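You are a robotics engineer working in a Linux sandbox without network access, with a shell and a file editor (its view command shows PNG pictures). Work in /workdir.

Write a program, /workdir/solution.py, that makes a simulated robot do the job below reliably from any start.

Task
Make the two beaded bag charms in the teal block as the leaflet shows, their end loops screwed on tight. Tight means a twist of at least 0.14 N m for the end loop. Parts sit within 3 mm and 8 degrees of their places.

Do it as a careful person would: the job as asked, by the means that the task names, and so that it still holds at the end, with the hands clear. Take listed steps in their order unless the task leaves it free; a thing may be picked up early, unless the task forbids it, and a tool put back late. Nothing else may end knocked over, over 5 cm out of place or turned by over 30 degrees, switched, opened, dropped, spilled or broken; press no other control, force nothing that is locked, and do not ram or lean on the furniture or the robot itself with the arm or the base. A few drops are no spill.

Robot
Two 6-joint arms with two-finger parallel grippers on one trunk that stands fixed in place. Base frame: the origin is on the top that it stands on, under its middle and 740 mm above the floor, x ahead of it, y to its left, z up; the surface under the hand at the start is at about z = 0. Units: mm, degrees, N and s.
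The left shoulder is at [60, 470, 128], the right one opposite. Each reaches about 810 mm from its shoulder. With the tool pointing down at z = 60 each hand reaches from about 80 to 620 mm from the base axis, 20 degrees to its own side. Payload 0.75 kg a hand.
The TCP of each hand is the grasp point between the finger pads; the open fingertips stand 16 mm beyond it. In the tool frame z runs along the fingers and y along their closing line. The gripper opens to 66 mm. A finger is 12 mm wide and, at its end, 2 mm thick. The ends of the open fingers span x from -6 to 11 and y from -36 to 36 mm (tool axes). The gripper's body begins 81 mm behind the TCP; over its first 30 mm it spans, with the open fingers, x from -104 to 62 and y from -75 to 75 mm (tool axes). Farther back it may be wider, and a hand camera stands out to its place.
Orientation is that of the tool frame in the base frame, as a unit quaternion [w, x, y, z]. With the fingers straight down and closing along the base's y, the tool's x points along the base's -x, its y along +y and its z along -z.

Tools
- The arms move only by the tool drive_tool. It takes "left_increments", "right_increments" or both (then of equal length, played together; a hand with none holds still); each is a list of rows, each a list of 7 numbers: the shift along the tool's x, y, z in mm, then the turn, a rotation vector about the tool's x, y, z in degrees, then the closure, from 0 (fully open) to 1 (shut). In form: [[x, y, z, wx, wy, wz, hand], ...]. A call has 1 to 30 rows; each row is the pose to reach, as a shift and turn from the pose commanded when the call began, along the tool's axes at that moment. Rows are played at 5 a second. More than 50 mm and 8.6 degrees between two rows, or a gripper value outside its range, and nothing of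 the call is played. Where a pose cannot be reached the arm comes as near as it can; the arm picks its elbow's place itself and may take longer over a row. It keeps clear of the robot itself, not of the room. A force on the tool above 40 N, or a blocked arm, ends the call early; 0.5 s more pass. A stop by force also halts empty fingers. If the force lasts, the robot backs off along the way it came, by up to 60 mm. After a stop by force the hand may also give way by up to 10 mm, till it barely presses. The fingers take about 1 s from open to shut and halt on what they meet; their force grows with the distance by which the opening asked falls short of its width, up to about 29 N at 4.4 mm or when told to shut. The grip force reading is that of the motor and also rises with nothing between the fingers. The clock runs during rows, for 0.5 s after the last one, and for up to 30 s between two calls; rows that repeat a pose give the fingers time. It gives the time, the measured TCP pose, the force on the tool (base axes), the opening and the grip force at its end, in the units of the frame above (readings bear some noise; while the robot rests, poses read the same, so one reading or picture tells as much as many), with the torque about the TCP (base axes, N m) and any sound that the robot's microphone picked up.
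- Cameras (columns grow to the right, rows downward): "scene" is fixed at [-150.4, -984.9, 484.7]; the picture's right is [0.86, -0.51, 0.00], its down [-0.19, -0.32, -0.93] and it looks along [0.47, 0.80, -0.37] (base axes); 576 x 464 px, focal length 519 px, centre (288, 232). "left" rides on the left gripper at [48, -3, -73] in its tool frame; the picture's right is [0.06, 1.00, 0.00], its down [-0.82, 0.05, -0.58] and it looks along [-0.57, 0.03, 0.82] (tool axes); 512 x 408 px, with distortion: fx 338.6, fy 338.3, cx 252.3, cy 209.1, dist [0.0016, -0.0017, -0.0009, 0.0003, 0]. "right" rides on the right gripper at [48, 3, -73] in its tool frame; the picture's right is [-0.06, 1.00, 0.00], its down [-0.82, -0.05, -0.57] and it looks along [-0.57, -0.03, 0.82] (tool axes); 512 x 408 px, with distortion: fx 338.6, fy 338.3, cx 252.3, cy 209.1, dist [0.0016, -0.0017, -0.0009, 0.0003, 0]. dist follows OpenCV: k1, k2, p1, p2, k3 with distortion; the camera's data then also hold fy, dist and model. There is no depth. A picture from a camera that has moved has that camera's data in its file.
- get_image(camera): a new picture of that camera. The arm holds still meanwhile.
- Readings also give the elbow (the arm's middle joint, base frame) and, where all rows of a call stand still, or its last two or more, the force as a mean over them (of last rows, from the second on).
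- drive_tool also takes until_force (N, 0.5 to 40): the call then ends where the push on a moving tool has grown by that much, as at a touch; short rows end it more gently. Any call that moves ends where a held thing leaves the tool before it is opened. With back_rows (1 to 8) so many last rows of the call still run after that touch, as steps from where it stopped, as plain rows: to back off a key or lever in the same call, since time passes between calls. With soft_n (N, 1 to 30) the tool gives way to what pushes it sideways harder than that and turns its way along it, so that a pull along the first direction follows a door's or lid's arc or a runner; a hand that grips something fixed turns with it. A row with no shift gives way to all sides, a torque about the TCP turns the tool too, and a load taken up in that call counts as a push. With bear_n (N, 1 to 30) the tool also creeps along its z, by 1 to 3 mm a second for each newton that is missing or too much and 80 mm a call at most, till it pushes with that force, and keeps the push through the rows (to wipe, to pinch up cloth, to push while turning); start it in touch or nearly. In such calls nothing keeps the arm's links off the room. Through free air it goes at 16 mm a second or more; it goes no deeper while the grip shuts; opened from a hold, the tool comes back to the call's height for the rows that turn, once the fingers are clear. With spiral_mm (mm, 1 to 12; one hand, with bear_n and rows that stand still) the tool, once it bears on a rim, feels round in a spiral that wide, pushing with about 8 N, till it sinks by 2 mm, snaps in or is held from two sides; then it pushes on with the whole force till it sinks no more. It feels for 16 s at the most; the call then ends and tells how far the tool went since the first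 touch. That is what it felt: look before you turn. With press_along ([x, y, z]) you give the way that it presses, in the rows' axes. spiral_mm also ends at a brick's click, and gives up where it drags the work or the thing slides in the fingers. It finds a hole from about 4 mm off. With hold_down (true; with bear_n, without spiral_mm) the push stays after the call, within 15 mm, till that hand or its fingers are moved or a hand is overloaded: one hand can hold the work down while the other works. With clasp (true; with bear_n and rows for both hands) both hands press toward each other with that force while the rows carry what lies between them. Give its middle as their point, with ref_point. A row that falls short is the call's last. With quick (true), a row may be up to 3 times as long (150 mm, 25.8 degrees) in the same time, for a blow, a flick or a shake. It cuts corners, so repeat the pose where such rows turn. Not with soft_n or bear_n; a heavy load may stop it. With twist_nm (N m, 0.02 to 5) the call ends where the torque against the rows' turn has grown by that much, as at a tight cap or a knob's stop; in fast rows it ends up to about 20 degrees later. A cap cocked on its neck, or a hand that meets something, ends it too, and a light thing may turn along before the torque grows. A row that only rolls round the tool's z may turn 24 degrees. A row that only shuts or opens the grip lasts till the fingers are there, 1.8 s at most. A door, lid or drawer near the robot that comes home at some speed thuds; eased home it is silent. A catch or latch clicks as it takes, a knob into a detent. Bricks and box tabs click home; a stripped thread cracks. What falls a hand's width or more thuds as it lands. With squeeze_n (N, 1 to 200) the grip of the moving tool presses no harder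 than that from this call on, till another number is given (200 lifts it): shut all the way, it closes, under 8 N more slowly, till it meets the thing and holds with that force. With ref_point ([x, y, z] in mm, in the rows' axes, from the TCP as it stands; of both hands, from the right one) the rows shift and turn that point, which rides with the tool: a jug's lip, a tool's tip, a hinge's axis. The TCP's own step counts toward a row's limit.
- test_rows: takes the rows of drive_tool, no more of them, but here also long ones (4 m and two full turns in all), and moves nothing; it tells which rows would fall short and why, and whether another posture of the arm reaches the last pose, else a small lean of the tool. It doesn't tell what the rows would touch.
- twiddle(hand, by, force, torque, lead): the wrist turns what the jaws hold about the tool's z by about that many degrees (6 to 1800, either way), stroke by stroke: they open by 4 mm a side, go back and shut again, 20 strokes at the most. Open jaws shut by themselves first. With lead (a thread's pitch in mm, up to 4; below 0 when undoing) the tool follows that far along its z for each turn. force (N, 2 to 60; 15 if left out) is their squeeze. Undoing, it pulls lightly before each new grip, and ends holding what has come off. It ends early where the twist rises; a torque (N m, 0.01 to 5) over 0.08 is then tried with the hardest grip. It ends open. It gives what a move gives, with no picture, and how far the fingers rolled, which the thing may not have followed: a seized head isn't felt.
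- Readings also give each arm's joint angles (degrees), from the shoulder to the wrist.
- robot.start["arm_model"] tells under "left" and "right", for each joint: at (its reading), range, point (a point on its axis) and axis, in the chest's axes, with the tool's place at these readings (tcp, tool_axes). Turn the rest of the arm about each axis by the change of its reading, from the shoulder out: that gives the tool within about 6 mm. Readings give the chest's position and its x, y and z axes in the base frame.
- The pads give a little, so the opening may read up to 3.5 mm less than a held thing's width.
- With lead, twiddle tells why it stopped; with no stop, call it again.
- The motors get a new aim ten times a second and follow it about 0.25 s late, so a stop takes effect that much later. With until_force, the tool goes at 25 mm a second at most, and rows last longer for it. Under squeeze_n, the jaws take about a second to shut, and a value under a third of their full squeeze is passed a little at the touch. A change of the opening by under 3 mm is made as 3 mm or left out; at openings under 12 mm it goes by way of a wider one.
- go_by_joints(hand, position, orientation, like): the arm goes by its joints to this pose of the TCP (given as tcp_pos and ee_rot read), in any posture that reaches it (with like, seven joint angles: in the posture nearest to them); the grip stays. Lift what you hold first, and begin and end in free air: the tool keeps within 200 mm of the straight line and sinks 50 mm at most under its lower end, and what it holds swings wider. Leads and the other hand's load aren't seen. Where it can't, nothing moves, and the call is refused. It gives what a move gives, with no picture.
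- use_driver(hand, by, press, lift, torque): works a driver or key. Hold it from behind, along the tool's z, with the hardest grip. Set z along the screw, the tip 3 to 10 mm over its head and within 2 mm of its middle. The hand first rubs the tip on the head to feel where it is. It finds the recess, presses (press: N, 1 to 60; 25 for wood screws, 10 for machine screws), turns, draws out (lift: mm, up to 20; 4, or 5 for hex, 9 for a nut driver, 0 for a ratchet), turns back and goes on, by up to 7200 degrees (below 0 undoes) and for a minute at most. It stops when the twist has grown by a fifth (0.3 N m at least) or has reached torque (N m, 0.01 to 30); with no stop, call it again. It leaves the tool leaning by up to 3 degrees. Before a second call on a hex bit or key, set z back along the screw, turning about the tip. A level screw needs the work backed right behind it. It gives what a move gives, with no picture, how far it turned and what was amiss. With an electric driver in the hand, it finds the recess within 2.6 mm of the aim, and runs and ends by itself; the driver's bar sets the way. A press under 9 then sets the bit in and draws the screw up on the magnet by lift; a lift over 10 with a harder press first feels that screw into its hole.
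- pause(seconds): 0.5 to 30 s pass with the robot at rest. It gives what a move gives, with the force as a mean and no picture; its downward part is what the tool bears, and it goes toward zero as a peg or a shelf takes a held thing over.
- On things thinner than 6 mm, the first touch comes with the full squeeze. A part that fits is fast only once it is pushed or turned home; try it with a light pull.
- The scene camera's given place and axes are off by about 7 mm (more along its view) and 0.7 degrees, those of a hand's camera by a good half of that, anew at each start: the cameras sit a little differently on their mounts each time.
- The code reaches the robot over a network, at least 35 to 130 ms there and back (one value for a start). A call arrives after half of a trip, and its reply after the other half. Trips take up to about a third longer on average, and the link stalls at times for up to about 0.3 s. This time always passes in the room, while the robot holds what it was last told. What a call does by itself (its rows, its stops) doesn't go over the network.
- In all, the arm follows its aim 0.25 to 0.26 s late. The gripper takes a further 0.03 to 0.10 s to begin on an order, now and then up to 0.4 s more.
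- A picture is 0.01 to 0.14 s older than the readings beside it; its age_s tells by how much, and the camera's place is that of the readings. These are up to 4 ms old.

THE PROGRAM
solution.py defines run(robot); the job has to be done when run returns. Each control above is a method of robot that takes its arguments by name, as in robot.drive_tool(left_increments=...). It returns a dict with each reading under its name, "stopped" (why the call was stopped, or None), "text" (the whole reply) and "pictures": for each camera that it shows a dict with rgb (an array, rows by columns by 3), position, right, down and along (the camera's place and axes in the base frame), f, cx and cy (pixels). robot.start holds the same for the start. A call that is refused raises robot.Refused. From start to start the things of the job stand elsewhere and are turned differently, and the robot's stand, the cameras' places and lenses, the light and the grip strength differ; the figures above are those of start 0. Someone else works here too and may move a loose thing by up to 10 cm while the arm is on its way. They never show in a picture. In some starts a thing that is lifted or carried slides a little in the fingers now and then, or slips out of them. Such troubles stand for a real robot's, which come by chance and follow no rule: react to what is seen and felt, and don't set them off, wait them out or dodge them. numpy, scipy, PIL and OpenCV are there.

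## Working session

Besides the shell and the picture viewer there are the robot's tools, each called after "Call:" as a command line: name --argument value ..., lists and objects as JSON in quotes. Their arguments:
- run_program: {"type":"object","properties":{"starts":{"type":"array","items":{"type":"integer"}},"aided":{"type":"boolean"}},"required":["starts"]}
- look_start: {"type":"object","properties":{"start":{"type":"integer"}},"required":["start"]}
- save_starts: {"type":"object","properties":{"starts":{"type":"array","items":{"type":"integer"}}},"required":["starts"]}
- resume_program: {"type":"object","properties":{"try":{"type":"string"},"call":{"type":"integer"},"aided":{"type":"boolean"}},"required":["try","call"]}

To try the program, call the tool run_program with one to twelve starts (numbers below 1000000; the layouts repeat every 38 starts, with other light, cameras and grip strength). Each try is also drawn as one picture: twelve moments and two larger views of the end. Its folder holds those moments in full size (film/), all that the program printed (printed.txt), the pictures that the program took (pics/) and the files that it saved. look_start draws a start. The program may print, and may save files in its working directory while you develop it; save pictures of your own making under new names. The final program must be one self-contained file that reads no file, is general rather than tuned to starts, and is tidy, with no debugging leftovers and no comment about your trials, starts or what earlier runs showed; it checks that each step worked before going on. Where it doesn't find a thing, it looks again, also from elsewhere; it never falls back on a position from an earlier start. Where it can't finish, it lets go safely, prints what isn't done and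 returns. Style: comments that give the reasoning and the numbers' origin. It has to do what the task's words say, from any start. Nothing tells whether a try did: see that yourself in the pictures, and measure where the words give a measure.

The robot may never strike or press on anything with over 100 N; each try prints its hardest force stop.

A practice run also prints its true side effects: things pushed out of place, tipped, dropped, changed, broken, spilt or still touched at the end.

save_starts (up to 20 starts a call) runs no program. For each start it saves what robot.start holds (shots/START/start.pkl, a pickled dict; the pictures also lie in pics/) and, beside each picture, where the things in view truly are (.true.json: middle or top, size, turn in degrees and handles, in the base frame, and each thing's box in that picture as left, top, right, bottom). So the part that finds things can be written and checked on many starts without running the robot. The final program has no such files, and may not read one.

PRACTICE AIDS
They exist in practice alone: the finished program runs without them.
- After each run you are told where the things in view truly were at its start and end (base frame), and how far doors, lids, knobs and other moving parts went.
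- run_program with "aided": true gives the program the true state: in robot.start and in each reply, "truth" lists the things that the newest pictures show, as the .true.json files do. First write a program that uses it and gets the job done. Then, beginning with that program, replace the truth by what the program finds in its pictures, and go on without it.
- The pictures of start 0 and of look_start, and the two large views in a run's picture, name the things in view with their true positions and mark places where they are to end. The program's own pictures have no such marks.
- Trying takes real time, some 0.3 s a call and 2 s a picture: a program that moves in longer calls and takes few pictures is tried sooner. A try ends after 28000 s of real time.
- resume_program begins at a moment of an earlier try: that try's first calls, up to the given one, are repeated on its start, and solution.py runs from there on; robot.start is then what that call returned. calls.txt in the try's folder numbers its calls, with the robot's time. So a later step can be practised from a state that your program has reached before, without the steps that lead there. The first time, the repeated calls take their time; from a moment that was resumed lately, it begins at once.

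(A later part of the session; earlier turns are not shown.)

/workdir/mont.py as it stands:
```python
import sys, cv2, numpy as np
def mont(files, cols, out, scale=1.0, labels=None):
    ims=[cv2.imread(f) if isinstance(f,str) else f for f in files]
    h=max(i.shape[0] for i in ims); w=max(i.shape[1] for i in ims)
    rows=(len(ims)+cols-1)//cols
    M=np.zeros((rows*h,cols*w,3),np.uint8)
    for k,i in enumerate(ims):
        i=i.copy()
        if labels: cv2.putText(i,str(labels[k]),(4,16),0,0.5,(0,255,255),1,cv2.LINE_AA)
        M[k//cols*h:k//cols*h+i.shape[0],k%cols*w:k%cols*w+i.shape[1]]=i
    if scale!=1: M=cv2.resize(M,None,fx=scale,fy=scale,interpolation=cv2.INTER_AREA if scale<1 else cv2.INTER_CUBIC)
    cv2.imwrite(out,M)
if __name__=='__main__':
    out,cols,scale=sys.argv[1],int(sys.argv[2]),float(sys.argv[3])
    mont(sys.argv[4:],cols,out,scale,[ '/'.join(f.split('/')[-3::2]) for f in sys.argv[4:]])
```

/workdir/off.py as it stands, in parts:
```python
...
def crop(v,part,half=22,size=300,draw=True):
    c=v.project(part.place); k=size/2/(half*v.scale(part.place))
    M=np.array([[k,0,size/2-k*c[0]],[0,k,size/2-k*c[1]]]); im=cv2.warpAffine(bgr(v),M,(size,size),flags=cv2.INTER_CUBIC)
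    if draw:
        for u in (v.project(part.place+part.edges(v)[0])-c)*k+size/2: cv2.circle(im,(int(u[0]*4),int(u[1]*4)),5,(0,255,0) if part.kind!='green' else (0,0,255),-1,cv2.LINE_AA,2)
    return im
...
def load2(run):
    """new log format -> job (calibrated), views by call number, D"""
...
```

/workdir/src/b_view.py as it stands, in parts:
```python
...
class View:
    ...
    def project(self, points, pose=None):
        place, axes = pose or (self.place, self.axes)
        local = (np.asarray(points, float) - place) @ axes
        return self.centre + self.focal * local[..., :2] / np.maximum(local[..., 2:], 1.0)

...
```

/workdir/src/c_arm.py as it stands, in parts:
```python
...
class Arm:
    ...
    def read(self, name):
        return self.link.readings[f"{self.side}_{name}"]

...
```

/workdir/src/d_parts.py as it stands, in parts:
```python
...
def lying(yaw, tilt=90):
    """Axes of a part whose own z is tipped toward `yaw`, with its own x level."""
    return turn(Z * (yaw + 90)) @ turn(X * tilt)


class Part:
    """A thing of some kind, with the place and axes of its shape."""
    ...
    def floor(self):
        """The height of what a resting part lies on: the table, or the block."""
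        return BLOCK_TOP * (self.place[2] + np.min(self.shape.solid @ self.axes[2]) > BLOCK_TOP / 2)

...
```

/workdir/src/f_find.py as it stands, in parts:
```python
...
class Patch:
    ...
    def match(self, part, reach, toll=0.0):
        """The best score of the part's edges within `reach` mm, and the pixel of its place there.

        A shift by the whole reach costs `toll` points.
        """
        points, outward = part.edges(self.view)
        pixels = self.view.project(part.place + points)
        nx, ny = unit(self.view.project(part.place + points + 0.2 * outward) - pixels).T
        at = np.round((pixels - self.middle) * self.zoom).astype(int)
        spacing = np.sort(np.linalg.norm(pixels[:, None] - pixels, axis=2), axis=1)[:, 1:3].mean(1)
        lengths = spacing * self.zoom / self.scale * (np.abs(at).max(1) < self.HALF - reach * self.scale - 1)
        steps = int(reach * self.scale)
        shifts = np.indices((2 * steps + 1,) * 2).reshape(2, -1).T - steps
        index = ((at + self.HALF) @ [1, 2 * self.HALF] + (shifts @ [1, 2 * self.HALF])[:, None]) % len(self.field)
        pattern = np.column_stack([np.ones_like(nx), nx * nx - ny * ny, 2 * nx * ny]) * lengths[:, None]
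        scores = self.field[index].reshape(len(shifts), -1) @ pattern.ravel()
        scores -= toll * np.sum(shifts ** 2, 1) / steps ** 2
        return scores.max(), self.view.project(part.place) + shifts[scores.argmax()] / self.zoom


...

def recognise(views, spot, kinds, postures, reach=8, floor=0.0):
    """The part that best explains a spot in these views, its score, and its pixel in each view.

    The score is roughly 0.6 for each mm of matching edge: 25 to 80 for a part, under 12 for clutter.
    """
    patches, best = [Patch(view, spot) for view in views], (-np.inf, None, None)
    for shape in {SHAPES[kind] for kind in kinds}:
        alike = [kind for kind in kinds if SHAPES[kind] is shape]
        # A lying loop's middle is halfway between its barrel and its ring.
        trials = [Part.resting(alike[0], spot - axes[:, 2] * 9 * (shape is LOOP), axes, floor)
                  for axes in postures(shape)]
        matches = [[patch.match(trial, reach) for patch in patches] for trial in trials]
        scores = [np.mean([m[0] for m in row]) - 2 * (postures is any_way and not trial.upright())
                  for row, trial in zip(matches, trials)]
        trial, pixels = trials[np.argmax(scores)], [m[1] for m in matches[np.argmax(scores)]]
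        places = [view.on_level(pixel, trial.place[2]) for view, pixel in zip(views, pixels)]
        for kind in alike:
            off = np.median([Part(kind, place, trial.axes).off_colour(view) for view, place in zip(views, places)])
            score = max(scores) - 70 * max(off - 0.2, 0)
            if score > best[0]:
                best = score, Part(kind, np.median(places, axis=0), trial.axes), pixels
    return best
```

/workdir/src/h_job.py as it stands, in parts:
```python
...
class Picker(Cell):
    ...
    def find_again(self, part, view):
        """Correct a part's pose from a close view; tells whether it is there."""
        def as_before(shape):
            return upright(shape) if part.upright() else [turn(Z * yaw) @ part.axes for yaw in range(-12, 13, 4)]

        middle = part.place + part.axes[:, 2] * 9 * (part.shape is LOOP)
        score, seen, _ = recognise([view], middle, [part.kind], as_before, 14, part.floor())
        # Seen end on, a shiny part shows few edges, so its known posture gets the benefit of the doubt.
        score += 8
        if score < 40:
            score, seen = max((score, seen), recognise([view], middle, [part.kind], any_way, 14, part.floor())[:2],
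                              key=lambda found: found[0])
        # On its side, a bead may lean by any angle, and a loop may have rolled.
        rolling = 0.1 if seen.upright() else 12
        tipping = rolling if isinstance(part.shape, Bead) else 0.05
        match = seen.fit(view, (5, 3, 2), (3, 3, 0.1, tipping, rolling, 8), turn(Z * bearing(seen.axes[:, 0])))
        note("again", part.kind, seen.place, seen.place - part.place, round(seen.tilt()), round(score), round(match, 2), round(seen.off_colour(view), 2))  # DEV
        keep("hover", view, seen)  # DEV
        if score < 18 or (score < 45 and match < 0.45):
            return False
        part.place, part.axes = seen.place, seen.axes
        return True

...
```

View /workdir/tmp/k.png

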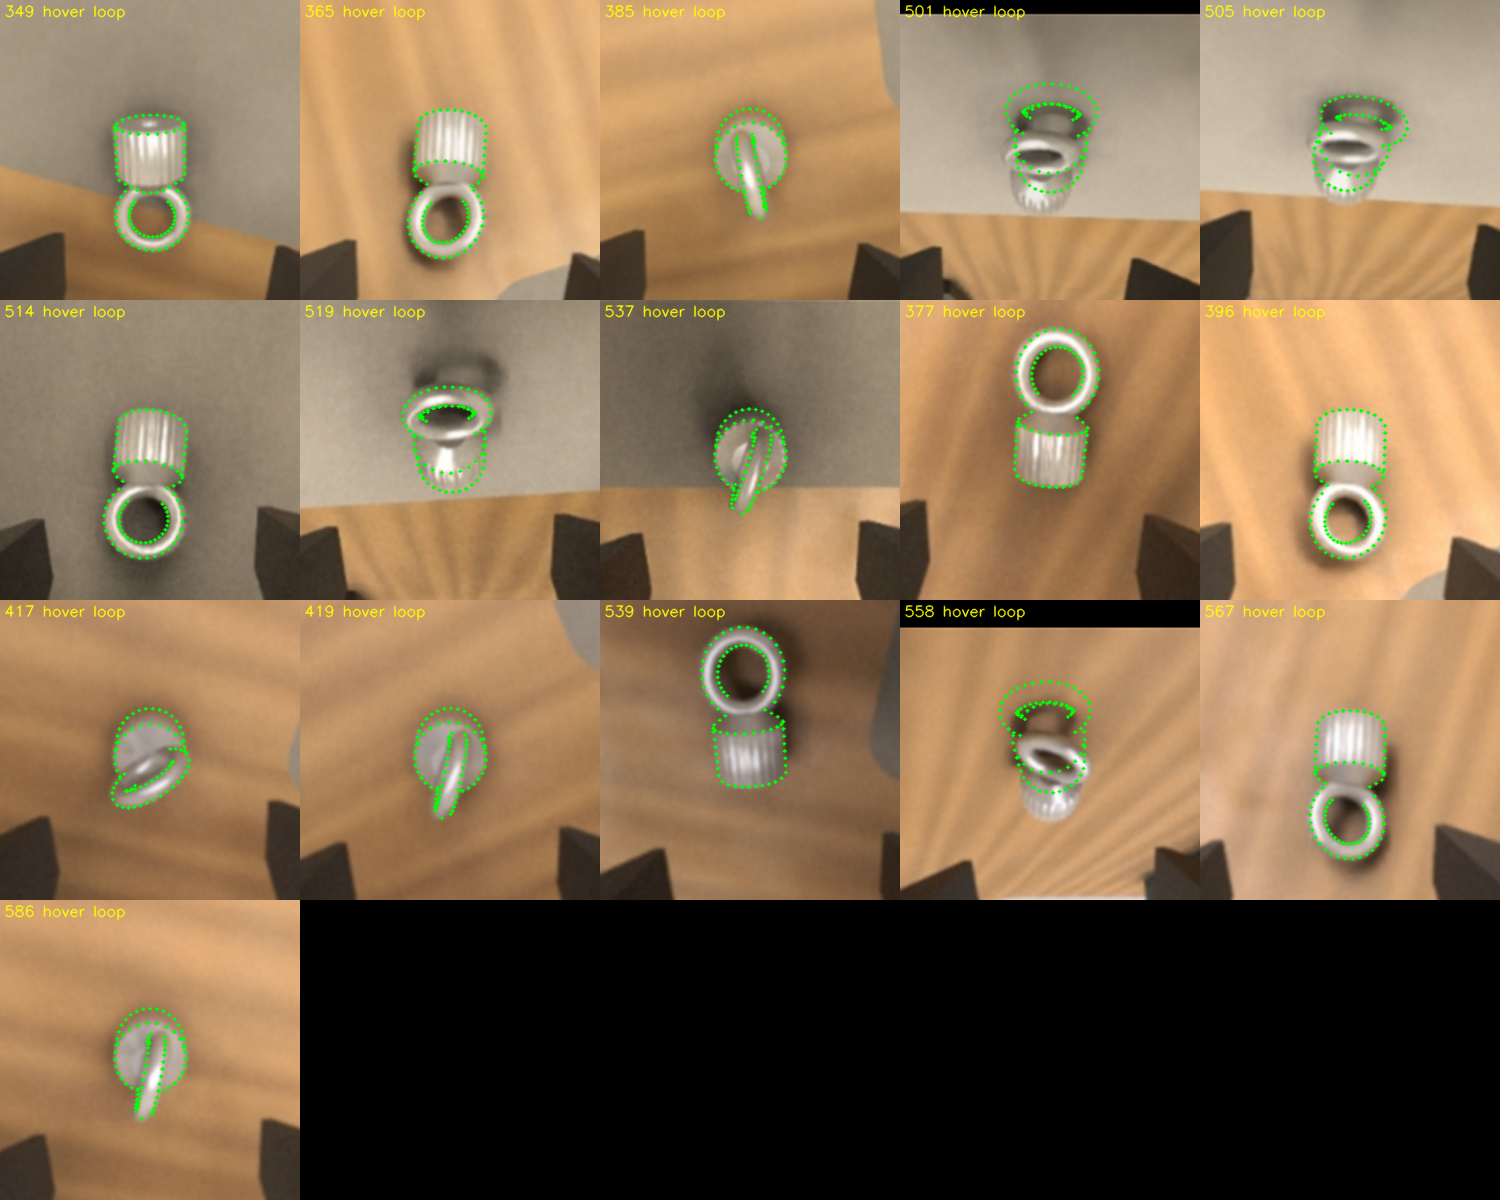

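```bash
cd /workdir; cp -r src src_032; python - <<'E'
def sub(p,a,b):
    s=open(p).read(); assert s.count(a)==1,(p,a,s.count(a)); open(p,'w').write(s.replace(a,b))
F='src/f_find.py'
sub(F,'''        A shift by the whole reach costs `toll` points.
''','''        A level shift by the whole reach costs `toll` points.
''')
sub(F,'''        scores -= toll * np.sum(shifts ** 2, 1) / steps ** 2
''','''        level = self.view.project(part.place + np.array([X, Y])) - self.view.project(part.place)
        scores -= toll * np.sum((shifts / self.zoom @ np.linalg.inv(level) / reach) ** 2, 1)
''')
sub(F,"def recognise(views, spot, kinds, postures, reach=8, floor=0.0):","def recognise(views, spot, kinds, postures, reach=8, floor=0.0, toll=0.0):")
sub(F,"patch.match(trial, reach)","patch.match(trial, reach, toll)")
H='src/h_job.py'
sub(H,'''        score, seen, _ = recognise([view], middle, [part.kind], as_before, 14, part.floor())
        # Seen end on, a shiny part shows few edges, so its known posture gets the benefit of the doubt.
        score += 8
        if score < 40:
            score, seen = max((score, seen), recognise([view], middle, [part.kind], any_way, 14, part.floor())[:2],
''','''        # Seen end on from low down, a shiny part shows no more edges than its shadow,
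        # so its known place and posture get the benefit of the doubt.
        score, seen, _ = recognise([view], middle, [part.kind], as_before, 14, part.floor(), toll=10)
        score += 8
        if score < 40:
            score, seen = max((score, seen), recognise([view], middle, [part.kind], any_way, 14, part.floor(), toll=10)[:2],
''')
E
cat > z7.py <<'E'
from off import *
import off,re
ims=[];Ls=[]
off.keep=lambda tag,v,seen: ims.append(crop(v,seen,30,250))
for f in sorted(glob.glob('runs/0[23][0-9]_start*/notes.txt')):
    if int(f[5:8])<25: continue
    L=open(f).read().split('\n'); run=f.split('/')[1]; job=None
    for i,l in enumerate(L):
        m=re.match(r'\d+ \d+ fetch loop (\w+) \[(.*?)\] (-?\d+) (-?\d+)',l)
        if m and int(m[4])>=45 and ' again ' in L[i+1]:
            if job is None: job,V,D=load2(run)
            c=int(L[i+1].split()[0]); p=np.array(m[2].split(),float)
            part=Part('loop',p,lying(int(m[3])+180)); print(run,L[i+1][:95]); print(' '*11,end=''); job.find_again(part,V[c]); Ls.append(f'{run} {c}')
mont(ims,6,'tmp/k.png',labels=Ls)
E
python z7.py | cut -c1-125
```

```text
026_start1 468 723 again loop [ 393.3 -279.8    7.9] [17.  25.8 -0.1] 90 20 0.4 0.18
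           again loop [ 378.86 -302.95    7.81] [ 2.46  2.65 -0.19] 90 27 0.6 0.09
026_start1 476 736 again loop [ 392.7 -279.2    7.9] [17.2 26.4 -0.1] 90 18 0.37 0.15
           again loop [ 378.48 -303.      7.8 ] [ 3.08  2.6  -0.2 ] 90 25 0.57 0.08
026_start1 484 748 again loop [ 378.7 -303.     7.8] [ 3.   2.9 -0.2] 90 17 0.54 0.08
           again loop [ 378.64 -302.98    7.79] [ 2.94  2.92 -0.21] 90 24 0.55 0.08
029_start17 386 573 again loop [120.5 -27.    7.9] [ 4.5 10.7 -0.1] 90 20 0.42 0.09
           again loop [119.08 -30.34   7.96] [ 3.08  7.46 -0.04] 90 16 0.65 0.12
029_start17 393 594 again loop [119.5 -30.1   8. ] [ 4.   7.3 -0. ] 90 23 0.52 0.12
           again loop [119.52 -30.08   7.94] [ 4.02  7.42 -0.06] 90 19 0.54 0.12
032_start30 558 891 again loop [ 394.2 -177.9    7.9] [  9.6 -17.6  -0.1] 90 11 0.42 0.3
           again loop [ 389.08 -156.98    7.93] [ 4.48  3.32 -0.07] 90 13 0.64 0.13
032_start34 501 745 again loop [ 223.2 -234.8    8. ] [ 4.8 17.8 -0. ] 90 29 0.48 0.11
           again loop [ 220.41 -254.58    7.95] [ 2.01 -1.98 -0.05] 90 29 0.74 0.08
032_start34 505 750 again loop [ 221.5 -240.6    8. ] [-1.7 -5.8 -0. ] 90 13 0.49 0.08
           again loop [ 220.96 -240.16    7.98] [-2.24 -5.36 -0.02] 90 11 0.44 0.08
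032_start34 519 777 again loop [ 220.9 -254.7    8. ] [-0.7 -1.4 -0.1] 90 26 0.68 0.08
           again loop [ 220.9 -254.7    8. ] [-0.7 -1.3 -0.1] 90 24 0.68 0.08
```

View /workdir/tmp/k.png

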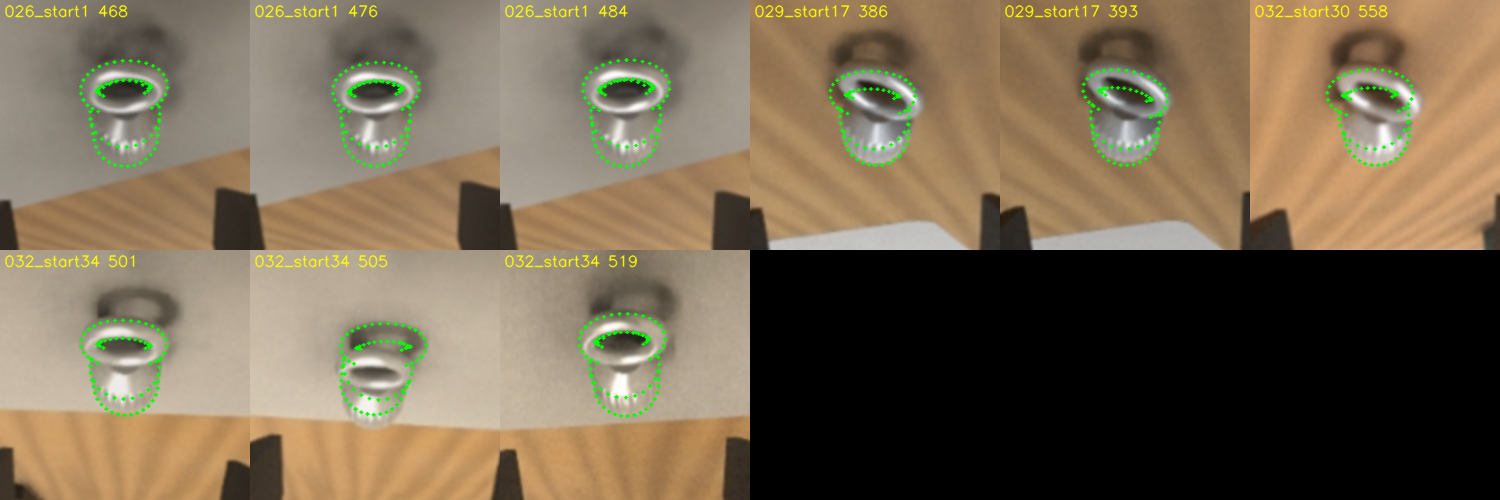

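```bash
cd /workdir; ls; wc -l src/*.py; cat build.sh; grep -n "score" src/f_find.py src/h_job.py | head -50
```

```text
__pycache__
a1.py
a10.py
a11.py
a12.py
a13.py
a2.py
a3.py
a4.py
a5.py
a6.py
a7.py
a8.py
a9.py
ana.py
b1.py
b10.py
b2.py
b3.py
b4.py
b5.py
b6.py
b7.py
b8.py
b9.py
build.sh
common.py
dev.py
e1.py
e10.py
e11.py
e2.py
e3.py
e4.py
e5.py
e6.py
e7.py
e8.py
e9.py
k.py
k2.py
lib0.py
mont.py
off.py
pics
runs
shots
solution.py
src
src_025
src_032
st.py
start0
t1.py
t2.py
t3.py
t4.py
t5.py
t6.py
t7.py
tmp
x1.py
x2.py
x3.py
y1.py
y2.py
y3.py
y4.py
y5.py
y6.py
y7.py
y8.py
y9.py
z1.py
z2.py
z3.py
z4.py
z5.py
z6.py
z7.py
  127 src/a_base.py
  205 src/b_view.py
  278 src/c_arm.py
  253 src/d_parts.py
   63 src/e_room.py
  158 src/f_find.py
  223 src/g_cell.py
  602 src/h_job.py
   19 src/i_run.py
 1928 total
#!/bin/bash
# ./build.sh dev [RUN CALL [EXPERIMENT.py]] | ./build.sh final
if [ "$1" = final ]; then cat src/*.py | grep -v '# DEV$' > solution.py
else cat src/*.py dev.py $4 > solution.py; [ -n "$2" ] && sed -i "s/^RESUME=None/RESUME=('$2',$3)/" solution.py; fi
python3 -m py_compile solution.py
src/f_find.py:94:        # An edge point scores up to 0.7 on an edge of its own direction and loses 0.3 without one.
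src/f_find.py:99:        """The best score of the part's edges within `reach` mm, and the pixel of its place there.
src/f_find.py:113:        scores = self.field[index].reshape(len(shifts), -1) @ pattern.ravel()
src/f_find.py:115:        scores -= toll * np.sum((shifts / self.zoom @ np.linalg.inv(level) / reach) ** 2, 1)
src/f_find.py:116:        return scores.max(), self.view.project(part.place) + shifts[scores.argmax()] / self.zoom
src/f_find.py:138:    """The part that best explains a spot in these views, its score, and its pixel in each view.
src/f_find.py:140:    The score is roughly 0.6 for each mm of matching edge: 25 to 80 for a part, under 12 for clutter.
src/f_find.py:149:        scores = [np.mean([m[0] for m in row]) - 2 * (postures is any_way and not trial.upright())
src/f_find.py:151:        trial, pixels = trials[np.argmax(scores)], [m[1] for m in matches[np.argmax(scores)]]
src/f_find.py:155:            score = max(scores) - 70 * max(off - 0.2, 0)
src/f_find.py:156:            if score > best[0]:
src/f_find.py:157:                best = score, Part(kind, np.median(places, axis=0), trial.axes), pixels
src/h_job.py:141:        score, seen, _ = recognise([view], middle, [part.kind], as_before, 14, part.floor(), toll=10)
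src/h_job.py:142:        score += 8
src/h_job.py:143:        if score < 40:
src/h_job.py:144:            score, seen = max((score, seen), recognise([view], middle, [part.kind], any_way, 14, part.floor(), toll=10)[:2],
src/h_job.py:150:        note("again", part.kind, seen.place, seen.place - part.place, round(seen.tilt()), round(score), round(match, 2), round(seen.off_colour(view), 2))  # DEV
src/h_job.py:152:        if score < 18 or (score < 45 and match < 0.45):
src/h_job.py:397:            score, pixel = Patch(view, tip, 5).match(rod, reach, toll=2)
src/h_job.py:400:            note("rod", view.tool[1].T @ (rod.place + Z * BAR.TIP - tip), round(score, 1), round(match, 2))  # DEV
src/h_job.py:402:            if score > 2.5 and match > 0.6:
src/h_job.py:544:        score, seen, _ = rated(self.next_part(name))
src/h_job.py:545:        # Without it, the bead below would show whole, and score at least 25 more.
src/h_job.py:547:        note("placed", seen.kind, seen.place - self.next_part(name).place, round(score), np.round(below), round(seen.off_colour(view), 2))  # DEV
src/h_job.py:549:        return seen.place if score > max([15] + below) else None
```

```bash
cd /workdir; cat src/h_job.py
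```

```text
# ------------------------------------------------ taking and setting down

LEANS = (-42, 52)           # beyond these the camera or the housing opposite it meets the table
TIPS = np.array([[TIP_FAR, 0, TIP_Z], [TIP_NEAR, 0, TIP_Z]])
# How much wider than a part the fingers open, and the least room that the hand asks for:
# as a rule, and where a part lies wedged between other things.
EASY, CRAMPED = (17, 4), (7, 1)


def back_off(part):
    """How far behind its grip the hand stops to look: its fingers are then above the part."""
    return 112 if part.shape is BAR and part.tilt() < 45 else 60


def above_floor(p, R, floor):
    """The TCP place, raised if need be so that the fingertips stay 1 mm above the floor."""
    return at_height(p, max(p[2], floor + 1 - np.min(TIPS @ R[2])))


class Grip:
    """One way to take a resting part: the pads are upright, and close across its axis."""

    def __init__(self, arm, part, yaw, lean, spare):
        self.arm, self.part, self.yaw, self.lean, self.spare = arm, part, yaw, lean, spare
        self.R = facing(yaw, lean)
        point = part.shape.grip if lean == 0 and part.upright() else np.array([PAD_X, 0, 13])
        self.p = above_floor(part.place - self.R @ point, self.R, part.floor())
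        # How the part leans, counted like the tool's lean.
        axis = part.axes[:, 2] * (np.sign(part.axes[2, 2] + 1e-6) if isinstance(part.shape, Bead) else 1)
        self.tipped = 0.0 if part.upright() else np.degrees(np.arctan2(-axis @ heading(yaw), axis[2]))

    def is_like(self, other):
        return self.arm is other.arm and norm(self.p - other.p) < 15 and norm(turn_of(self.R @ other.R.T)) < 20

    def is_blind(self, obstacles):
        """Whether something thicker than a rod hides the part from the camera, at the grip or behind it."""
        eye, thick = self.p + self.R @ self.arm.mount[0], above(obstacles[obstacles[:, 3] > 5], self.part.floor())
        return any(behind(self.part.place[None], eye - self.R[:, 2] * back, thick[:, :3], thick[:, 3] + 2)[0]
                   for back in (0, back_off(self.part)))

    def standing_lean(self):
        """The lean at which the hand sets the part down upright, or None."""
        for tipped in [self.tipped] + [self.tipped - 180 * np.sign(self.tipped)] * isinstance(self.part.shape, Bead):
            if LEANS[0] <= self.lean - tipped <= LEANS[1]:
                return self.lean - tipped
        return None


class Picker(Cell):
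    """Gets the loose parts upright into the fingers."""

    def __init__(self, robot):
        super().__init__(robot)
        self.failed = []                            # grips that went wrong
        self.lost_at = None                         # where a part was last seen or felt

    def room(self, arm, p, R, part, obstacles, spare=EASY[0]):
        """The least clearance at a pose, on the way in along the fingers and on the way up from it."""
        least, obstacles = 25.0, above(obstacles, part.floor())
        for way in (0 * Z, -R[:, 2] * back_off(part), -R[:, 2] * back_off(part) / 2, -R[:, 2] * 15, Z * 35):
            q = inverse(arm.side, p + way, R)
            least = min(least, clearance(arm.side, q, part.shape.width + spare, obstacles)) if slack(q) > 0 else -99
            if least < 0:
                break
        return least

    def grips(self, part, arms, leans, obstacles, spare=EASY[0], least=EASY[1]):
        """The grips that are within reach, clear of everything else and with a free view, the best first."""
        if part.upright():
            yaws = bearing(part.axes[:, 0]) + np.array(part.shape.grip_yaws)
        else:
            yaws = bearing(part.axes[:, 2]) + np.array([0, 180])
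        # A bar's own rod fits between upright fingers, but may meet a leaning hand.
        with_rod = np.vstack([obstacles, part.balls()[4:]])
        found = []
        for arm in arms:
            now = arm.joints()
            for yaw, lean in itertools.product(yaws, leans):
                grip = Grip(arm, part, yaw, lean, spare)
                room = self.room(arm, grip.p, grip.R, part, with_rod if lean else obstacles, spare)
                if room > least and not grip.is_blind(obstacles):
                    q = inverse(arm.side, grip.p, grip.R)
                    # Room counts most, then an easy posture and a short way.
                    grip.cost = (100 / room + max(10 - slack(q), 0) / 3 + abs(lean) / 20 + abs(q[5]) / 100
                                 + np.abs(q - now).max() / 100 + (arm is not self.active))
                    grip.cost *= 2 ** sum(map(grip.is_like, self.failed))
                    found.append(grip)
        return sorted(found, key=lambda grip: grip.cost)

    def plan_move(self, part, arms, goal):
        """A grip and a pose in which to set the part down, so that one of `arms` can then take it upright.

        Where no grip can stand it up, it is first laid down at a place and heading where one can.
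        """
        obstacles = self.obstacles(part)
        leans = (0, 15, -15, 30, -30, 45) if part.upright() else (0, 25, -20, 50, -40)
        for margins in (EASY, CRAMPED):
            grips = self.grips(part, self.arms, leans, obstacles, *margins)
            standing = [grip for grip in grips if grip.standing_lean() is not None]
            for grip, lean in [(g, g.standing_lean()) for g in standing[:4]] + [(g, g.lean) for g in grips[:3]]:
                pose = self.plan_rest(grip.arm, part.relative(grip.p, grip.R), lean, arms, goal, obstacles)
                if pose:
                    return grip, pose
        raise Trouble(f"there is no way to move the {part.kind}")

    def resting_pose(self, held, spot, R):
        p = Part.resting(held.kind, spot, R @ held.axes).place - R @ held.place
        return above_floor(p, R, -1.0), R

    def plan_rest(self, arm, held, lean, arms, goal, obstacles):
        """A pose with this lean that sets a held part on a free spot near `goal`, ready for the next grip."""
        spots = TABLE[np.linalg.norm((TABLE - at_height(self.block, 0))[:, :2], axis=1) < 330]
        spots = spots[spots[:, 0] > 60]
        free = gaps(obstacles, spots)
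        order = np.argsort(np.linalg.norm(spots - goal, axis=1) - 4 * np.minimum(free, 70))
        for spot in spots[order][free[order] > 35][:150]:
            outward = bearing(spot - SHOULDER[arm.side])
            for yaw in (90, -90, 60, -60, 120, -120, 0, 30, -30):
                p, R = self.resting_pose(held, spot, facing(outward + yaw, lean))
                if self.room(arm, p, R, held.carried(p, R), obstacles) > 9 and slack(inverse(arm.side, p, R)) > 5:
                    part = held.carried(p, R).settled()
                    if part.upright():
                        following = self.grips(part, arms, (0,), obstacles)
                    else:
                        following = [grip for grip in self.grips(part, self.arms, (50, -40), obstacles)
                                     if grip.standing_lean() is not None and grip.cost < 16]
                    if following:
                        return p, R
        return None

    def find_again(self, part, view):
        """Correct a part's pose from a close view; tells whether it is there."""
        def as_before(shape):
            return upright(shape) if part.upright() else [turn(Z * yaw) @ part.axes for yaw in range(-12, 13, 4)]

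        middle = part.place + part.axes[:, 2] * 9 * (part.shape is LOOP)
        # Seen end on from low down, a shiny part shows no more edges than its shadow,
        # so its known place and posture get the benefit of the doubt.
        score, seen, _ = recognise([view], middle, [part.kind], as_before, 14, part.floor(), toll=10)
        score += 8
        if score < 40:
            score, seen = max((score, seen), recognise([view], middle, [part.kind], any_way, 14, part.floor(), toll=10)[:2],
                              key=lambda found: found[0])
        # On its side, a bead may lean by any angle, and a loop may have rolled.
        rolling = 0.1 if seen.upright() else 12
        tipping = rolling if isinstance(part.shape, Bead) else 0.05
        match = seen.fit(view, (5, 3, 2), (3, 3, 0.1, tipping, rolling, 8), turn(Z * bearing(seen.axes[:, 0])))
        note("again", part.kind, seen.place, seen.place - part.place, round(seen.tilt()), round(score), round(match, 2), round(seen.off_colour(view), 2))  # DEV
        keep("hover", view, seen)  # DEV
        if score < 18 or (score < 45 and match < 0.45):
            return False
        part.place, part.axes = seen.place, seen.axes
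        return True

    def hover(self, grip):
        """Look at the part from behind the grip; gives that grip on the part as seen, or None to plan anew."""
        part, before = grip.part, Part(grip.part.kind, grip.part.place, grip.part.axes)
        grip.arm.closure = 1 - (part.shape.width + grip.spare) / OPENING
        view = self.look_from(grip.arm, grip.p - grip.R[:, 2] * back_off(part), grip.R)
        if not self.find_again(part, view):
            self.loose.remove(part)
            self.mistaken.append(part.place)
            self.lost_at = part.place
            return None
        if norm(part.place - before.place) > 14 or abs(part.tilt() - before.tilt()) > 15:
            return None
        if part.upright():
            change = min(wrap(bearing(part.axes[:, 0]) + np.array(part.shape.grip_yaws) - grip.yaw), key=abs)
        else:
            change = wrap(bearing(part.axes[:, 2]) - grip.yaw, 180)
        grip = Grip(grip.arm, part, grip.yaw + change, grip.lean, grip.spare)
        room = self.room(grip.arm, grip.p, grip.R, part, self.obstacles(part), grip.spare)
        return grip if abs(change) < 20 and room > CRAMPED[1] else None

    def take(self, grip):
        arm, part, p, R = grip.arm, grip.part, grip.p, grip.R
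        arm.line(p - R[:, 2] * (back_off(part) - 22), R, hold=0)
        arm.line(p - R[:, 2] * 10, R, hold=0)
        short = arm.lower(p, R, step=5)
        note("down", part.kind, arm.pose()[0] - p)  # DEV
        if short > 4:
            raise Trouble(f"the fingers met something at the {part.kind}")
        arm.set_opening(0)
        note("gripped", arm.read("width"), arm.read("gripper_force"))  # DEV
        if not -3.5 < arm.read("width") - part.shape.width < 1.5:
            raise Trouble(f"the {part.kind} is not in the fingers as it should be")
        # The pads have centred the part and turned it to face them. As it still rests at
        # a known height, a picture tells how far along them it sits.
        view = arm.look()
        seen = Part(part.kind, part.relative(*view.tool).place * [1, 0, 1], R.T @ part.axes).carried(*view.tool)
        guess = seen.relative(*view.tool)  # DEV
        match = seen.fit(view, (12, 8, 5, 3, 2), (3, 0.3, 0.15, 0.3, 0.5, 5), turn(Z * grip.yaw))
        held = seen.relative(*view.tool)
        note("taken", part.kind, held.place, held.place - guess.place, turn_of(held.axes @ guess.axes.T), round(match, 2))  # DEV
        keep("taken", view, seen)  # DEV
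        if abs(held.place[0] - PAD_X) > 5:
            raise Trouble(f"the {part.kind} sits at the pads' edge")
        arm.held = held
        self.loose.remove(part)
        arm.line(p + Z * 35, R, hold=0)
        self.check_held(arm)

    def check_held(self, arm, view=None):
        """Make sure that the part is still in the fingers; in a view, see whether it has slid or swung."""
        held = arm.held
        if not arm.holding():
            raise Trouble(f"the {held.kind} slipped out")
        if view is None:
            return
        near, far = held.carried(*view.tool), held.carried(*view.tool)
        spread = (2, 0.3, 0.05, 0.3, 1, 1.5)
        match = near.fit(view, (5, 3, 2), spread, view.tool[1])
        part = far if far.fit(view, (18, 12, 6, 3, 2), spread, view.tool[1]) > match + 0.1 else near
        keep("held", view, part)  # DEV
        arm.held = part.relative(*view.tool)
        # A slide toward the camera and one down the fingers look alike: half is put down to each.
        slide, sight = arm.held.place[0] - held.place[0], arm.held.place - arm.mount[0]
        if slide > 0.6:
            arm.held.place -= sight / sight[0] * slide / 2
        note("held", part.kind, held.place, arm.held.place - held.place, turn_of(arm.held.axes @ held.axes.T), round(match, 2), "far" * (part is far))  # DEV

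    def set_down(self, arm, p, R):
        spot = p + R @ arm.held.place
        self.check_held(arm, self.look_from(arm, p + Z * 35, R))
        p, R = self.resting_pose(arm.held, spot, R)
        arm.line(p + Z * 8, R, hold=0)
        arm.lower(p - Z, R, step=4)
        note("set down", arm.pose()[0] - p)  # DEV
        part = arm.held.carried(*arm.pose()).settled()
        arm.held = None
        self.loose.append(part)
        arm.set_opening(part.shape.width + EASY[0])
        arm.line(p - R[:, 2] * back_off(part) if part.shape is BAR else p + Z * 45, R, hold=0)

    def stock(self, kind, count):
        """This many loose parts of a kind. Missing ones are sought where they were lost, then everywhere."""
        middle = at_height(self.block, 0)
        for near, radius in ((middle if self.lost_at is None else self.lost_at, 130), (middle, 400)):
            wanted = [kind] * (count - sum(part.kind == kind for part in self.loose))
            if wanted:
                self.search(wanted, near, radius, True)
        if wanted:
            raise GiveUp(f"the {kind} was not found")
        return [part for part in self.loose if part.kind == kind]

    def fetch(self, kind, count, arms, goal):
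        """Get one of the `count` loose parts of a kind upright into the upright fingers of one of `arms`."""
        for _ in range(12):
            # Of two alike, each socket gets the one on its own side.
            part = max(self.stock(kind, count), key=lambda part: part.place[1] * (goal[1] - self.block[1]))
            direct = self.grips(part, arms, (0,), self.obstacles(part)) if part.upright() else []
            grip, rest = (direct[0], None) if direct else self.plan_move(part, arms, goal)
            note("fetch", kind, grip.arm.side, part.place, round(grip.yaw), grip.lean, round(grip.cost, 1), rest and rest[0])  # DEV
            self.failed.append(grip)
            grip = self.hover(grip)
            if grip:
                self.take(grip)
                self.failed.pop()
                if not rest:
                    return grip.arm
                self.set_down(grip.arm, *rest)
        raise Trouble(f"the {kind} could not be taken")

    def get_clear(self):
        """After a trouble: rise off any rod, and set down what is still held."""
        arm = self.active
        self.lost_at, R = arm.pose()
        if not arm.holding():
            arm.held = None
            arm.set_opening(max(arm.read("width") + 12, 36))
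        arm.rise(170)
        if arm.held is not None:
            rest = self.plan_rest(arm, arm.held, -np.degrees(np.arcsin(R[2, 0])), self.arms, self.lost_at, self.obstacles())
< truncated lines 276-308 >
...  def plumb(self, name, point):
        """A point on a bar, or, if the bar leans, where that point belongs."""
        own = self.socket(name, point[2])
        return own if norm(point - own) > LEANING else point

    def next_part(self, name):
        """The part that comes next in a socket, in its place."""
        stack = self.stacks[name]
        kind = PATTERN[name][len(stack)]
        z = stack[-1].place[2] + (stack[-1].shape.height + SHAPES[kind].height) / 2 if stack else FOOT_Z
        return Part(kind, self.socket(name, z), turn(Z * self.block[2]))

    def still_to_do(self):
        return {name: PATTERN[name][len(stack):] for name, stack in self.stacks.items()}

    def arms_at(self, name):
        """The arms that can work with upright fingers all the way down a socket's rod."""
        def reaches(arm, z):
            p = self.socket(name, z)
            return slack(inverse(arm.side, p, facing(bearing(p - SHOULDER[arm.side])))) > 0

        arms = [arm for arm in self.arms if reaches(arm, 35) and reaches(arm, 175)]
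        if not arms:
            raise GiveUp("the block is out of reach")
        return arms

    def working_axes(self, arm, name, yaws, heights, roll=None):
        """Of these headings, the clearest for upright work over a socket, with little rolling or a given roll."""
        others = [part.balls() for part in self.loose + sum((s for n, s in self.stacks.items() if n != name), [])]
        obstacles = np.vstack([above(self.fixed, BLOCK_TOP)] + others)

        def cost(yaw):
            poses = [inverse(arm.side, self.socket(name, z), facing(yaw)) for z in heights]
            room = min(clearance(arm.side, q, 36, obstacles) for q in poses)
            turning = abs(poses[0][5] - (arm.joints()[5] if roll is None else roll))
            # Looking toward the other socket, the camera has the plain top of the block behind the rod.
            astray = max(abs(wrap(yaw - bearing(self.socket(name, 0) - at_height(self.block, 0)) - 180)) - 50, 0)
            return 100 * (abs(poses[0][5]) > 150) + max(20 - room, 0) + (turning + astray) / 60

        return facing(min(yaws, key=cost))

    # ---- bars

    def seat(self, arm, name):
        """Put the held bar into its socket.

        It has only half a millimetre of play, so it goes in tipped, one corner first,
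        is pushed into the socket's corner, and is straightened on its way down.
        """
        R = self.working_axes(arm, name, self.block[2] + np.arange(0, 360, 90), (40, 100))
        view = self.look_from(arm, self.socket(name, BLOCK_TOP + 60) - R @ arm.held.place, R)
        self.check_held(arm, view)
        # The block's edges in this picture tell where the socket is for this posture of the arm.
        place, axes = view.place, view.axes
        empty = [other for other, stack in self.stacks.items() if not stack]
        fit_block(view, self.block, empty, (12, 8, 4, 2, 2), (3, 0.3), 0.5)
        note("block fit", *fit_block.share)  # DEV
        mouth = place + axes @ view.axes.T @ (self.socket(name, BLOCK_TOP) - view.place)
        square = turn(Z * (self.block[2] + turn_of(axes @ view.axes.T)[2]))
        note("mouth", mouth - self.socket(name, BLOCK_TOP), turn_of(axes @ view.axes.T))  # DEV
        held = arm.held
        R = righted(R, held)
        R = turn(Z * wrap(bearing(square[:, 0]) - bearing(R @ held.axes[:, 0]), 90)) @ R
        diagonal = square @ [1, 1, 0]
        tipped = turn(unit(np.cross(Z, diagonal)) * 10) @ R
        corner = held.place + R.T @ (10 * diagonal - 10 * Z)

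        def tipped_at(inset, height):
            return mouth + diagonal * (SOCKET_HALF - inset) + Z * height - tipped @ corner

        arm.line(tipped_at(2.3, 12), tipped, hold=0)
        arm.lower(tipped_at(2.3, -4), tipped, step=4)
        note("corner", arm.pose()[0] - tipped_at(2.3, 0))  # DEV
        arm.line(tipped_at(-1.8, -4.5), tipped, step=1.2)
        note("swept", arm.pose()[0] - tipped_at(0, 0))  # DEV
        seated = above_floor(mouth + Z * (FOOT_Z - BLOCK_TOP) - R @ held.place, R, mouth[2] + 0.5)
        arm.line(seated + Z * 4, R, step=1.5, hold=0)
        short = arm.lower(seated, R, step=2)
        note("seated", arm.pose()[0] - seated)  # DEV
        if short > 4:
            raise Trouble("the bar did not enter its socket")

    # ---- beads

    def find_tip(self, view, name):
        """Where a view shows the tip of a socket's rod, standing or leaning, or None."""
        tip = self.socket(name, TIP_HEIGHT)
        for reach in (3.5, 18):
            rod = Part("rod", self.socket(name, FOOT_Z), np.eye(3))
            score, pixel = Patch(view, tip, 5).match(rod, reach, toll=2)
            rod.place = view.on_level(view.project(tip) + pixel - view.project(rod.place), TIP_HEIGHT) - Z * BAR.TIP
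            match = rod.fit(view, (1.5, 1.5), (0.4, 0.4, 0.05, 0.05, 0.05, 0.05))
            note("rod", view.tool[1].T @ (rod.place + Z * BAR.TIP - tip), round(score, 1), round(match, 2))  # DEV
            keep("rod", view, rod)  # DEV
            if score > 2.5 and match > 0.6:
                return rod.place + Z * BAR.TIP
        return None

    def over_tip(self, arm, name, R, miss):
        """Bring the mouth of the held part's hole just above the rod's tip; gives the pose at which they meet."""
        mouth = Z * arm.held.shape.height / 2
        for height in (38, 55, 75):                 # from lower down, the part would hide the tip
            view = self.look_from(arm, self.socket(name, TIP_HEIGHT + height) + mouth - R @ arm.held.place, R)
            self.check_held(arm, view)
            tip = self.find_tip(view, name)
            if tip is not None:
                break
        else:
            raise Trouble("the rod's tip is not to be seen")
        if arm.held.carried(*view.tool).tilt() > 4:
            R = righted(R, arm.held)
        meeting = tip + mouth - R @ (arm.held.place + [*miss, 0])
        arm.line(meeting + Z * 12, R, step=12, hold=0)
        arm.line(meeting + Z * 4, R, step=4)
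        first = arm.pose()[0] - meeting  # DEV
        arm.settle(meeting)
        note("over", first, arm.pose()[0] - meeting)  # DEV
        self.check_held(arm)
        p, R = arm.pose()
        return at_height(p, meeting[2]), R

    def thread(self, arm, name):
        """Lead the held bead down its rod, onto what is already there."""
        goal = self.next_part(name)
        axes = self.working_axes(arm, name, range(0, 360, 15), (goal.place[2] + 11, 170))
        for miss in MISSES:
            p, R = self.over_tip(arm, name, axes, miss)
            short = arm.lower(p - Z * 6.5, R, step=3)
            note("entry", miss, arm.pose()[0] - p, arm.read("contact_force"))  # DEV
            if short < 2.5:
                break
            arm.line(p + Z * 10, R, hold=0)
        else:
            raise Trouble(f"the {goal.kind} bead did not go onto its rod")
        bottom = self.plumb(name, at_height(p + R @ arm.held.place, goal.place[2] + 0.8)) - R @ arm.held.place
        arm.line(bottom, R, step=12)
        note("bottom", arm.pose()[0] - bottom)  # DEV

    # ---- end loops

    def roll_range(self, arm, name):
        """The widest range of the last joint in which the hand turns freely over a rod."""
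        q = inverse(arm.side, self.socket(name, 122), facing(0))
        angles = np.arange(-135, 136, 15)
        runs = ndimage.label([clearance(arm.side, np.r_[q[:5], angle], 36, self.fixed) > 12 for angle in angles])[0]
        return angles[runs == np.bincount(runs, runs > 0).argmax()][[0, -1]]

    def has_caught(self, arm, name):
        """Whether the thread holds the loop already, so that the beads come along when it is lifted a little.

        The bar stands loose in its socket: lifting such a loop away would pull the charm out.
        """
        p, R = arm.pose()
        before = arm.look()
        arm.line(p + Z * 5, R, step=2.5, hold=2)
        after = arm.look()
        front = np.array([self.socket(name, z) + R @ [9, y, 0] for z in range(66, 98) for y in range(-12, 13)])
        front = front[before.shows(before.project(front))]
        pixels = before.project(front)
        hanging, standing = (np.abs(sample(after.rgb, at) - sample(before.rgb, pixels)).mean()
                             for at in (pixels, after.project(front)))
        note("caught?", arm.pose()[0] - p, hanging, standing)  # DEV
        if hanging < standing:
            arm.lower(p - Z * 2, R, step=2.5)
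        return hanging < standing

    def start_loop(self, arm, name):
        """Start the held loop on its thread; gives the place of its barrel."""
        first, last = self.roll_range(arm, name)
        axes = self.working_axes(arm, name, range(0, 360, 15), (120, 170), roll=first)
        for miss in MISSES:
            p, R = self.over_tip(arm, name, axes, miss)
            # The rod goes 5.5 mm into the barrel before the threads meet.
            sunk = 7 - arm.lower(p - Z * 7, R, step=3)
            note("touch", miss, arm.pose()[0] - p, arm.read("contact_force"))  # DEV
            if sunk > 3 or self.has_caught(arm, name):
                break
            arm.line(p + Z * 12, R, hold=0)
        else:
            raise Trouble("the end loop did not go onto its rod")
        barrel = p + R @ arm.held.place
        arm.held = None                             # from here on it stays with the bar
        shift = self.plumb(name, barrel) - barrel
        if shift.any():
            arm.line(arm.pose()[0] + shift - Z, R, step=3)
        arm.roll(max(last - arm.joints()[5], 0))
        note("started", first, last, arm.pose()[0] - p, arm.read("contact_force"), arm.twist())  # DEV
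        return barrel + shift

    def tighten(self, arm, name, barrel):
        """Turn the loop stroke by stroke, until two readings show it tight."""
        first, last = self.roll_range(arm, name)
        barrel = at_height(barrel, self.next_part(name).place[2] + 1.5)
        twists, enough = [0.0, 0.0], TIGHT
        for _ in range(STROKES):
            arm.set_opening(34)
            arm.roll(first - arm.aimed()[5], hold=0)
            R = facing(bearing(-arm.pose()[1][:, 0]))
            # Taken off its middle, the barrel would be squeezed out of the pads.
            arm.line(barrel - R @ LOOP.grip, R)
            arm.settle(barrel - R @ LOOP.grip, within=0.8)
            note("stroke", arm.pose()[0] - barrel + R @ LOOP.grip)  # DEV
            arm.set_opening(0)
            if arm.read("width") < LOOP.width - 4:
                raise Trouble("the end loop is not on its rod")
            barrel = self.plumb(name, barrel)
            arm.rest_at(barrel - R @ LOOP.grip - Z * 2, R)      # a light push keeps the bar down in its socket
            if self.stroke(arm, last, twists):
                enough = max(enough - 0.01, TIGHT_ENOUGH)
            if sorted(twists)[-2] > enough:
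                return
        raise Trouble("the end loop does not get tight")

    def stroke(self, arm, last, twists):
        """Turn as far as the wrist goes or until the loop is tight, noting the twists; tells if the pads slipped."""
        most, slipped = 0.0, False
        seen = []  # DEV
        while not slipped and arm.aimed()[5] < last and sorted(twists)[-2] < TIGHT + 0.02:
            # From where the loop meets the beads, the twist rises by 0.004 N m a degree.
            arm.roll(min(30 if max(twists[-4:]) < 0.09 else 7, last + 1 - arm.aimed()[5]))
            twists.append(arm.twist())
            seen.append("%.2f/%.1f" % (twists[-1], arm.read("width")))  # DEV
            most = max(most, twists[-1])
            slipped = most > 0.15 and twists[-1] < most - 0.08
        note("twists", *seen)  # DEV
        arm.roll(-3, hold=0)
        return slipped

    # ---- the whole

    def seen_in_place(self, view, name):
        """Where a view shows a socket's next part sitting, or None."""
        def rated(part):
            return recognise([view], part.place, [part.kind], upright, 18 if part.shape is LOOP else 12,
                             part.place[2] - part.shape.height / 2)

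        score, seen, _ = rated(self.next_part(name))
        # Without it, the bead below would show whole, and score at least 25 more.
        below = [rated(bead)[0] - 12 for bead in self.stacks[name][1:][-1:]]
        note("placed", seen.kind, seen.place - self.next_part(name).place, round(score), np.round(below), round(seen.off_colour(view), 2))  # DEV
        keep("placed", view, seen)  # DEV
        return seen.place if score > max([15] + below) else None

    def let_go(self, arm, name):
        """Open the fingers, rise off the rod, and see that the part sits in its place."""
        goal = self.next_part(name)
        arm.held = None
        arm.set_opening(goal.shape.width + 12)
        arm.rise(180 if goal.shape is LOOP else 160)
        place = self.seen_in_place(arm.look(), name)
        if place is None:
            raise Trouble(f"the {goal.kind} is not in its place")
        if goal.shape is LOOP and norm(place - goal.place) > LEANING:
            raise Trouble("the charm leans")

    def recover(self, name):
        """Get clear after a trouble; gives the part's place if it has come to sit in its socket all the same."""
        arm, held = self.active, self.active.holding()
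        self.get_clear()
        if not held and norm((self.lost_at - self.socket(name, 0))[:2]) < 25:
            ahead = bearing(-arm.pose()[1][:, 0])
            for side in (60, -60):
                R = self.working_axes(arm, name, ahead + side + np.arange(-30, 31, 15), (175,))
                place = self.seen_in_place(self.look_from(arm, self.socket(name, 175), R), name)
                if place is not None:
                    return place
        return None

    def put(self, name):
        """Bring a socket's next part to its place, mending what goes wrong on the way."""
        goal, trouble = self.next_part(name), None
        count = sum(self.still_to_do().values(), []).count(goal.kind)
        for _ in range(8):
            try:
                place = self.recover(name) if trouble else None
                if place is None:
                    arm = self.fetch(goal.kind, count, self.arms_at(name), goal.place)
                    place = {BAR: self.seat, LOOP: self.start_loop}.get(goal.shape, self.thread)(arm, name)
                if goal.shape is LOOP:
                    self.tighten(self.active, name, place)
                self.let_go(self.active, name)
                self.stacks[name].append(goal)
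                return
            except Trouble as newest:
                note("TROUBLE", newest)  # DEV
                trouble = newest
        raise GiveUp(str(trouble))

    def make_charms(self):
        self.survey()
        self.take_stock(PATTERN["left"] + PATTERN["right"])
        for _ in PATTERN["left"]:
            for name in PATTERN:
                self.put(name)
        self.park(self.active)
```

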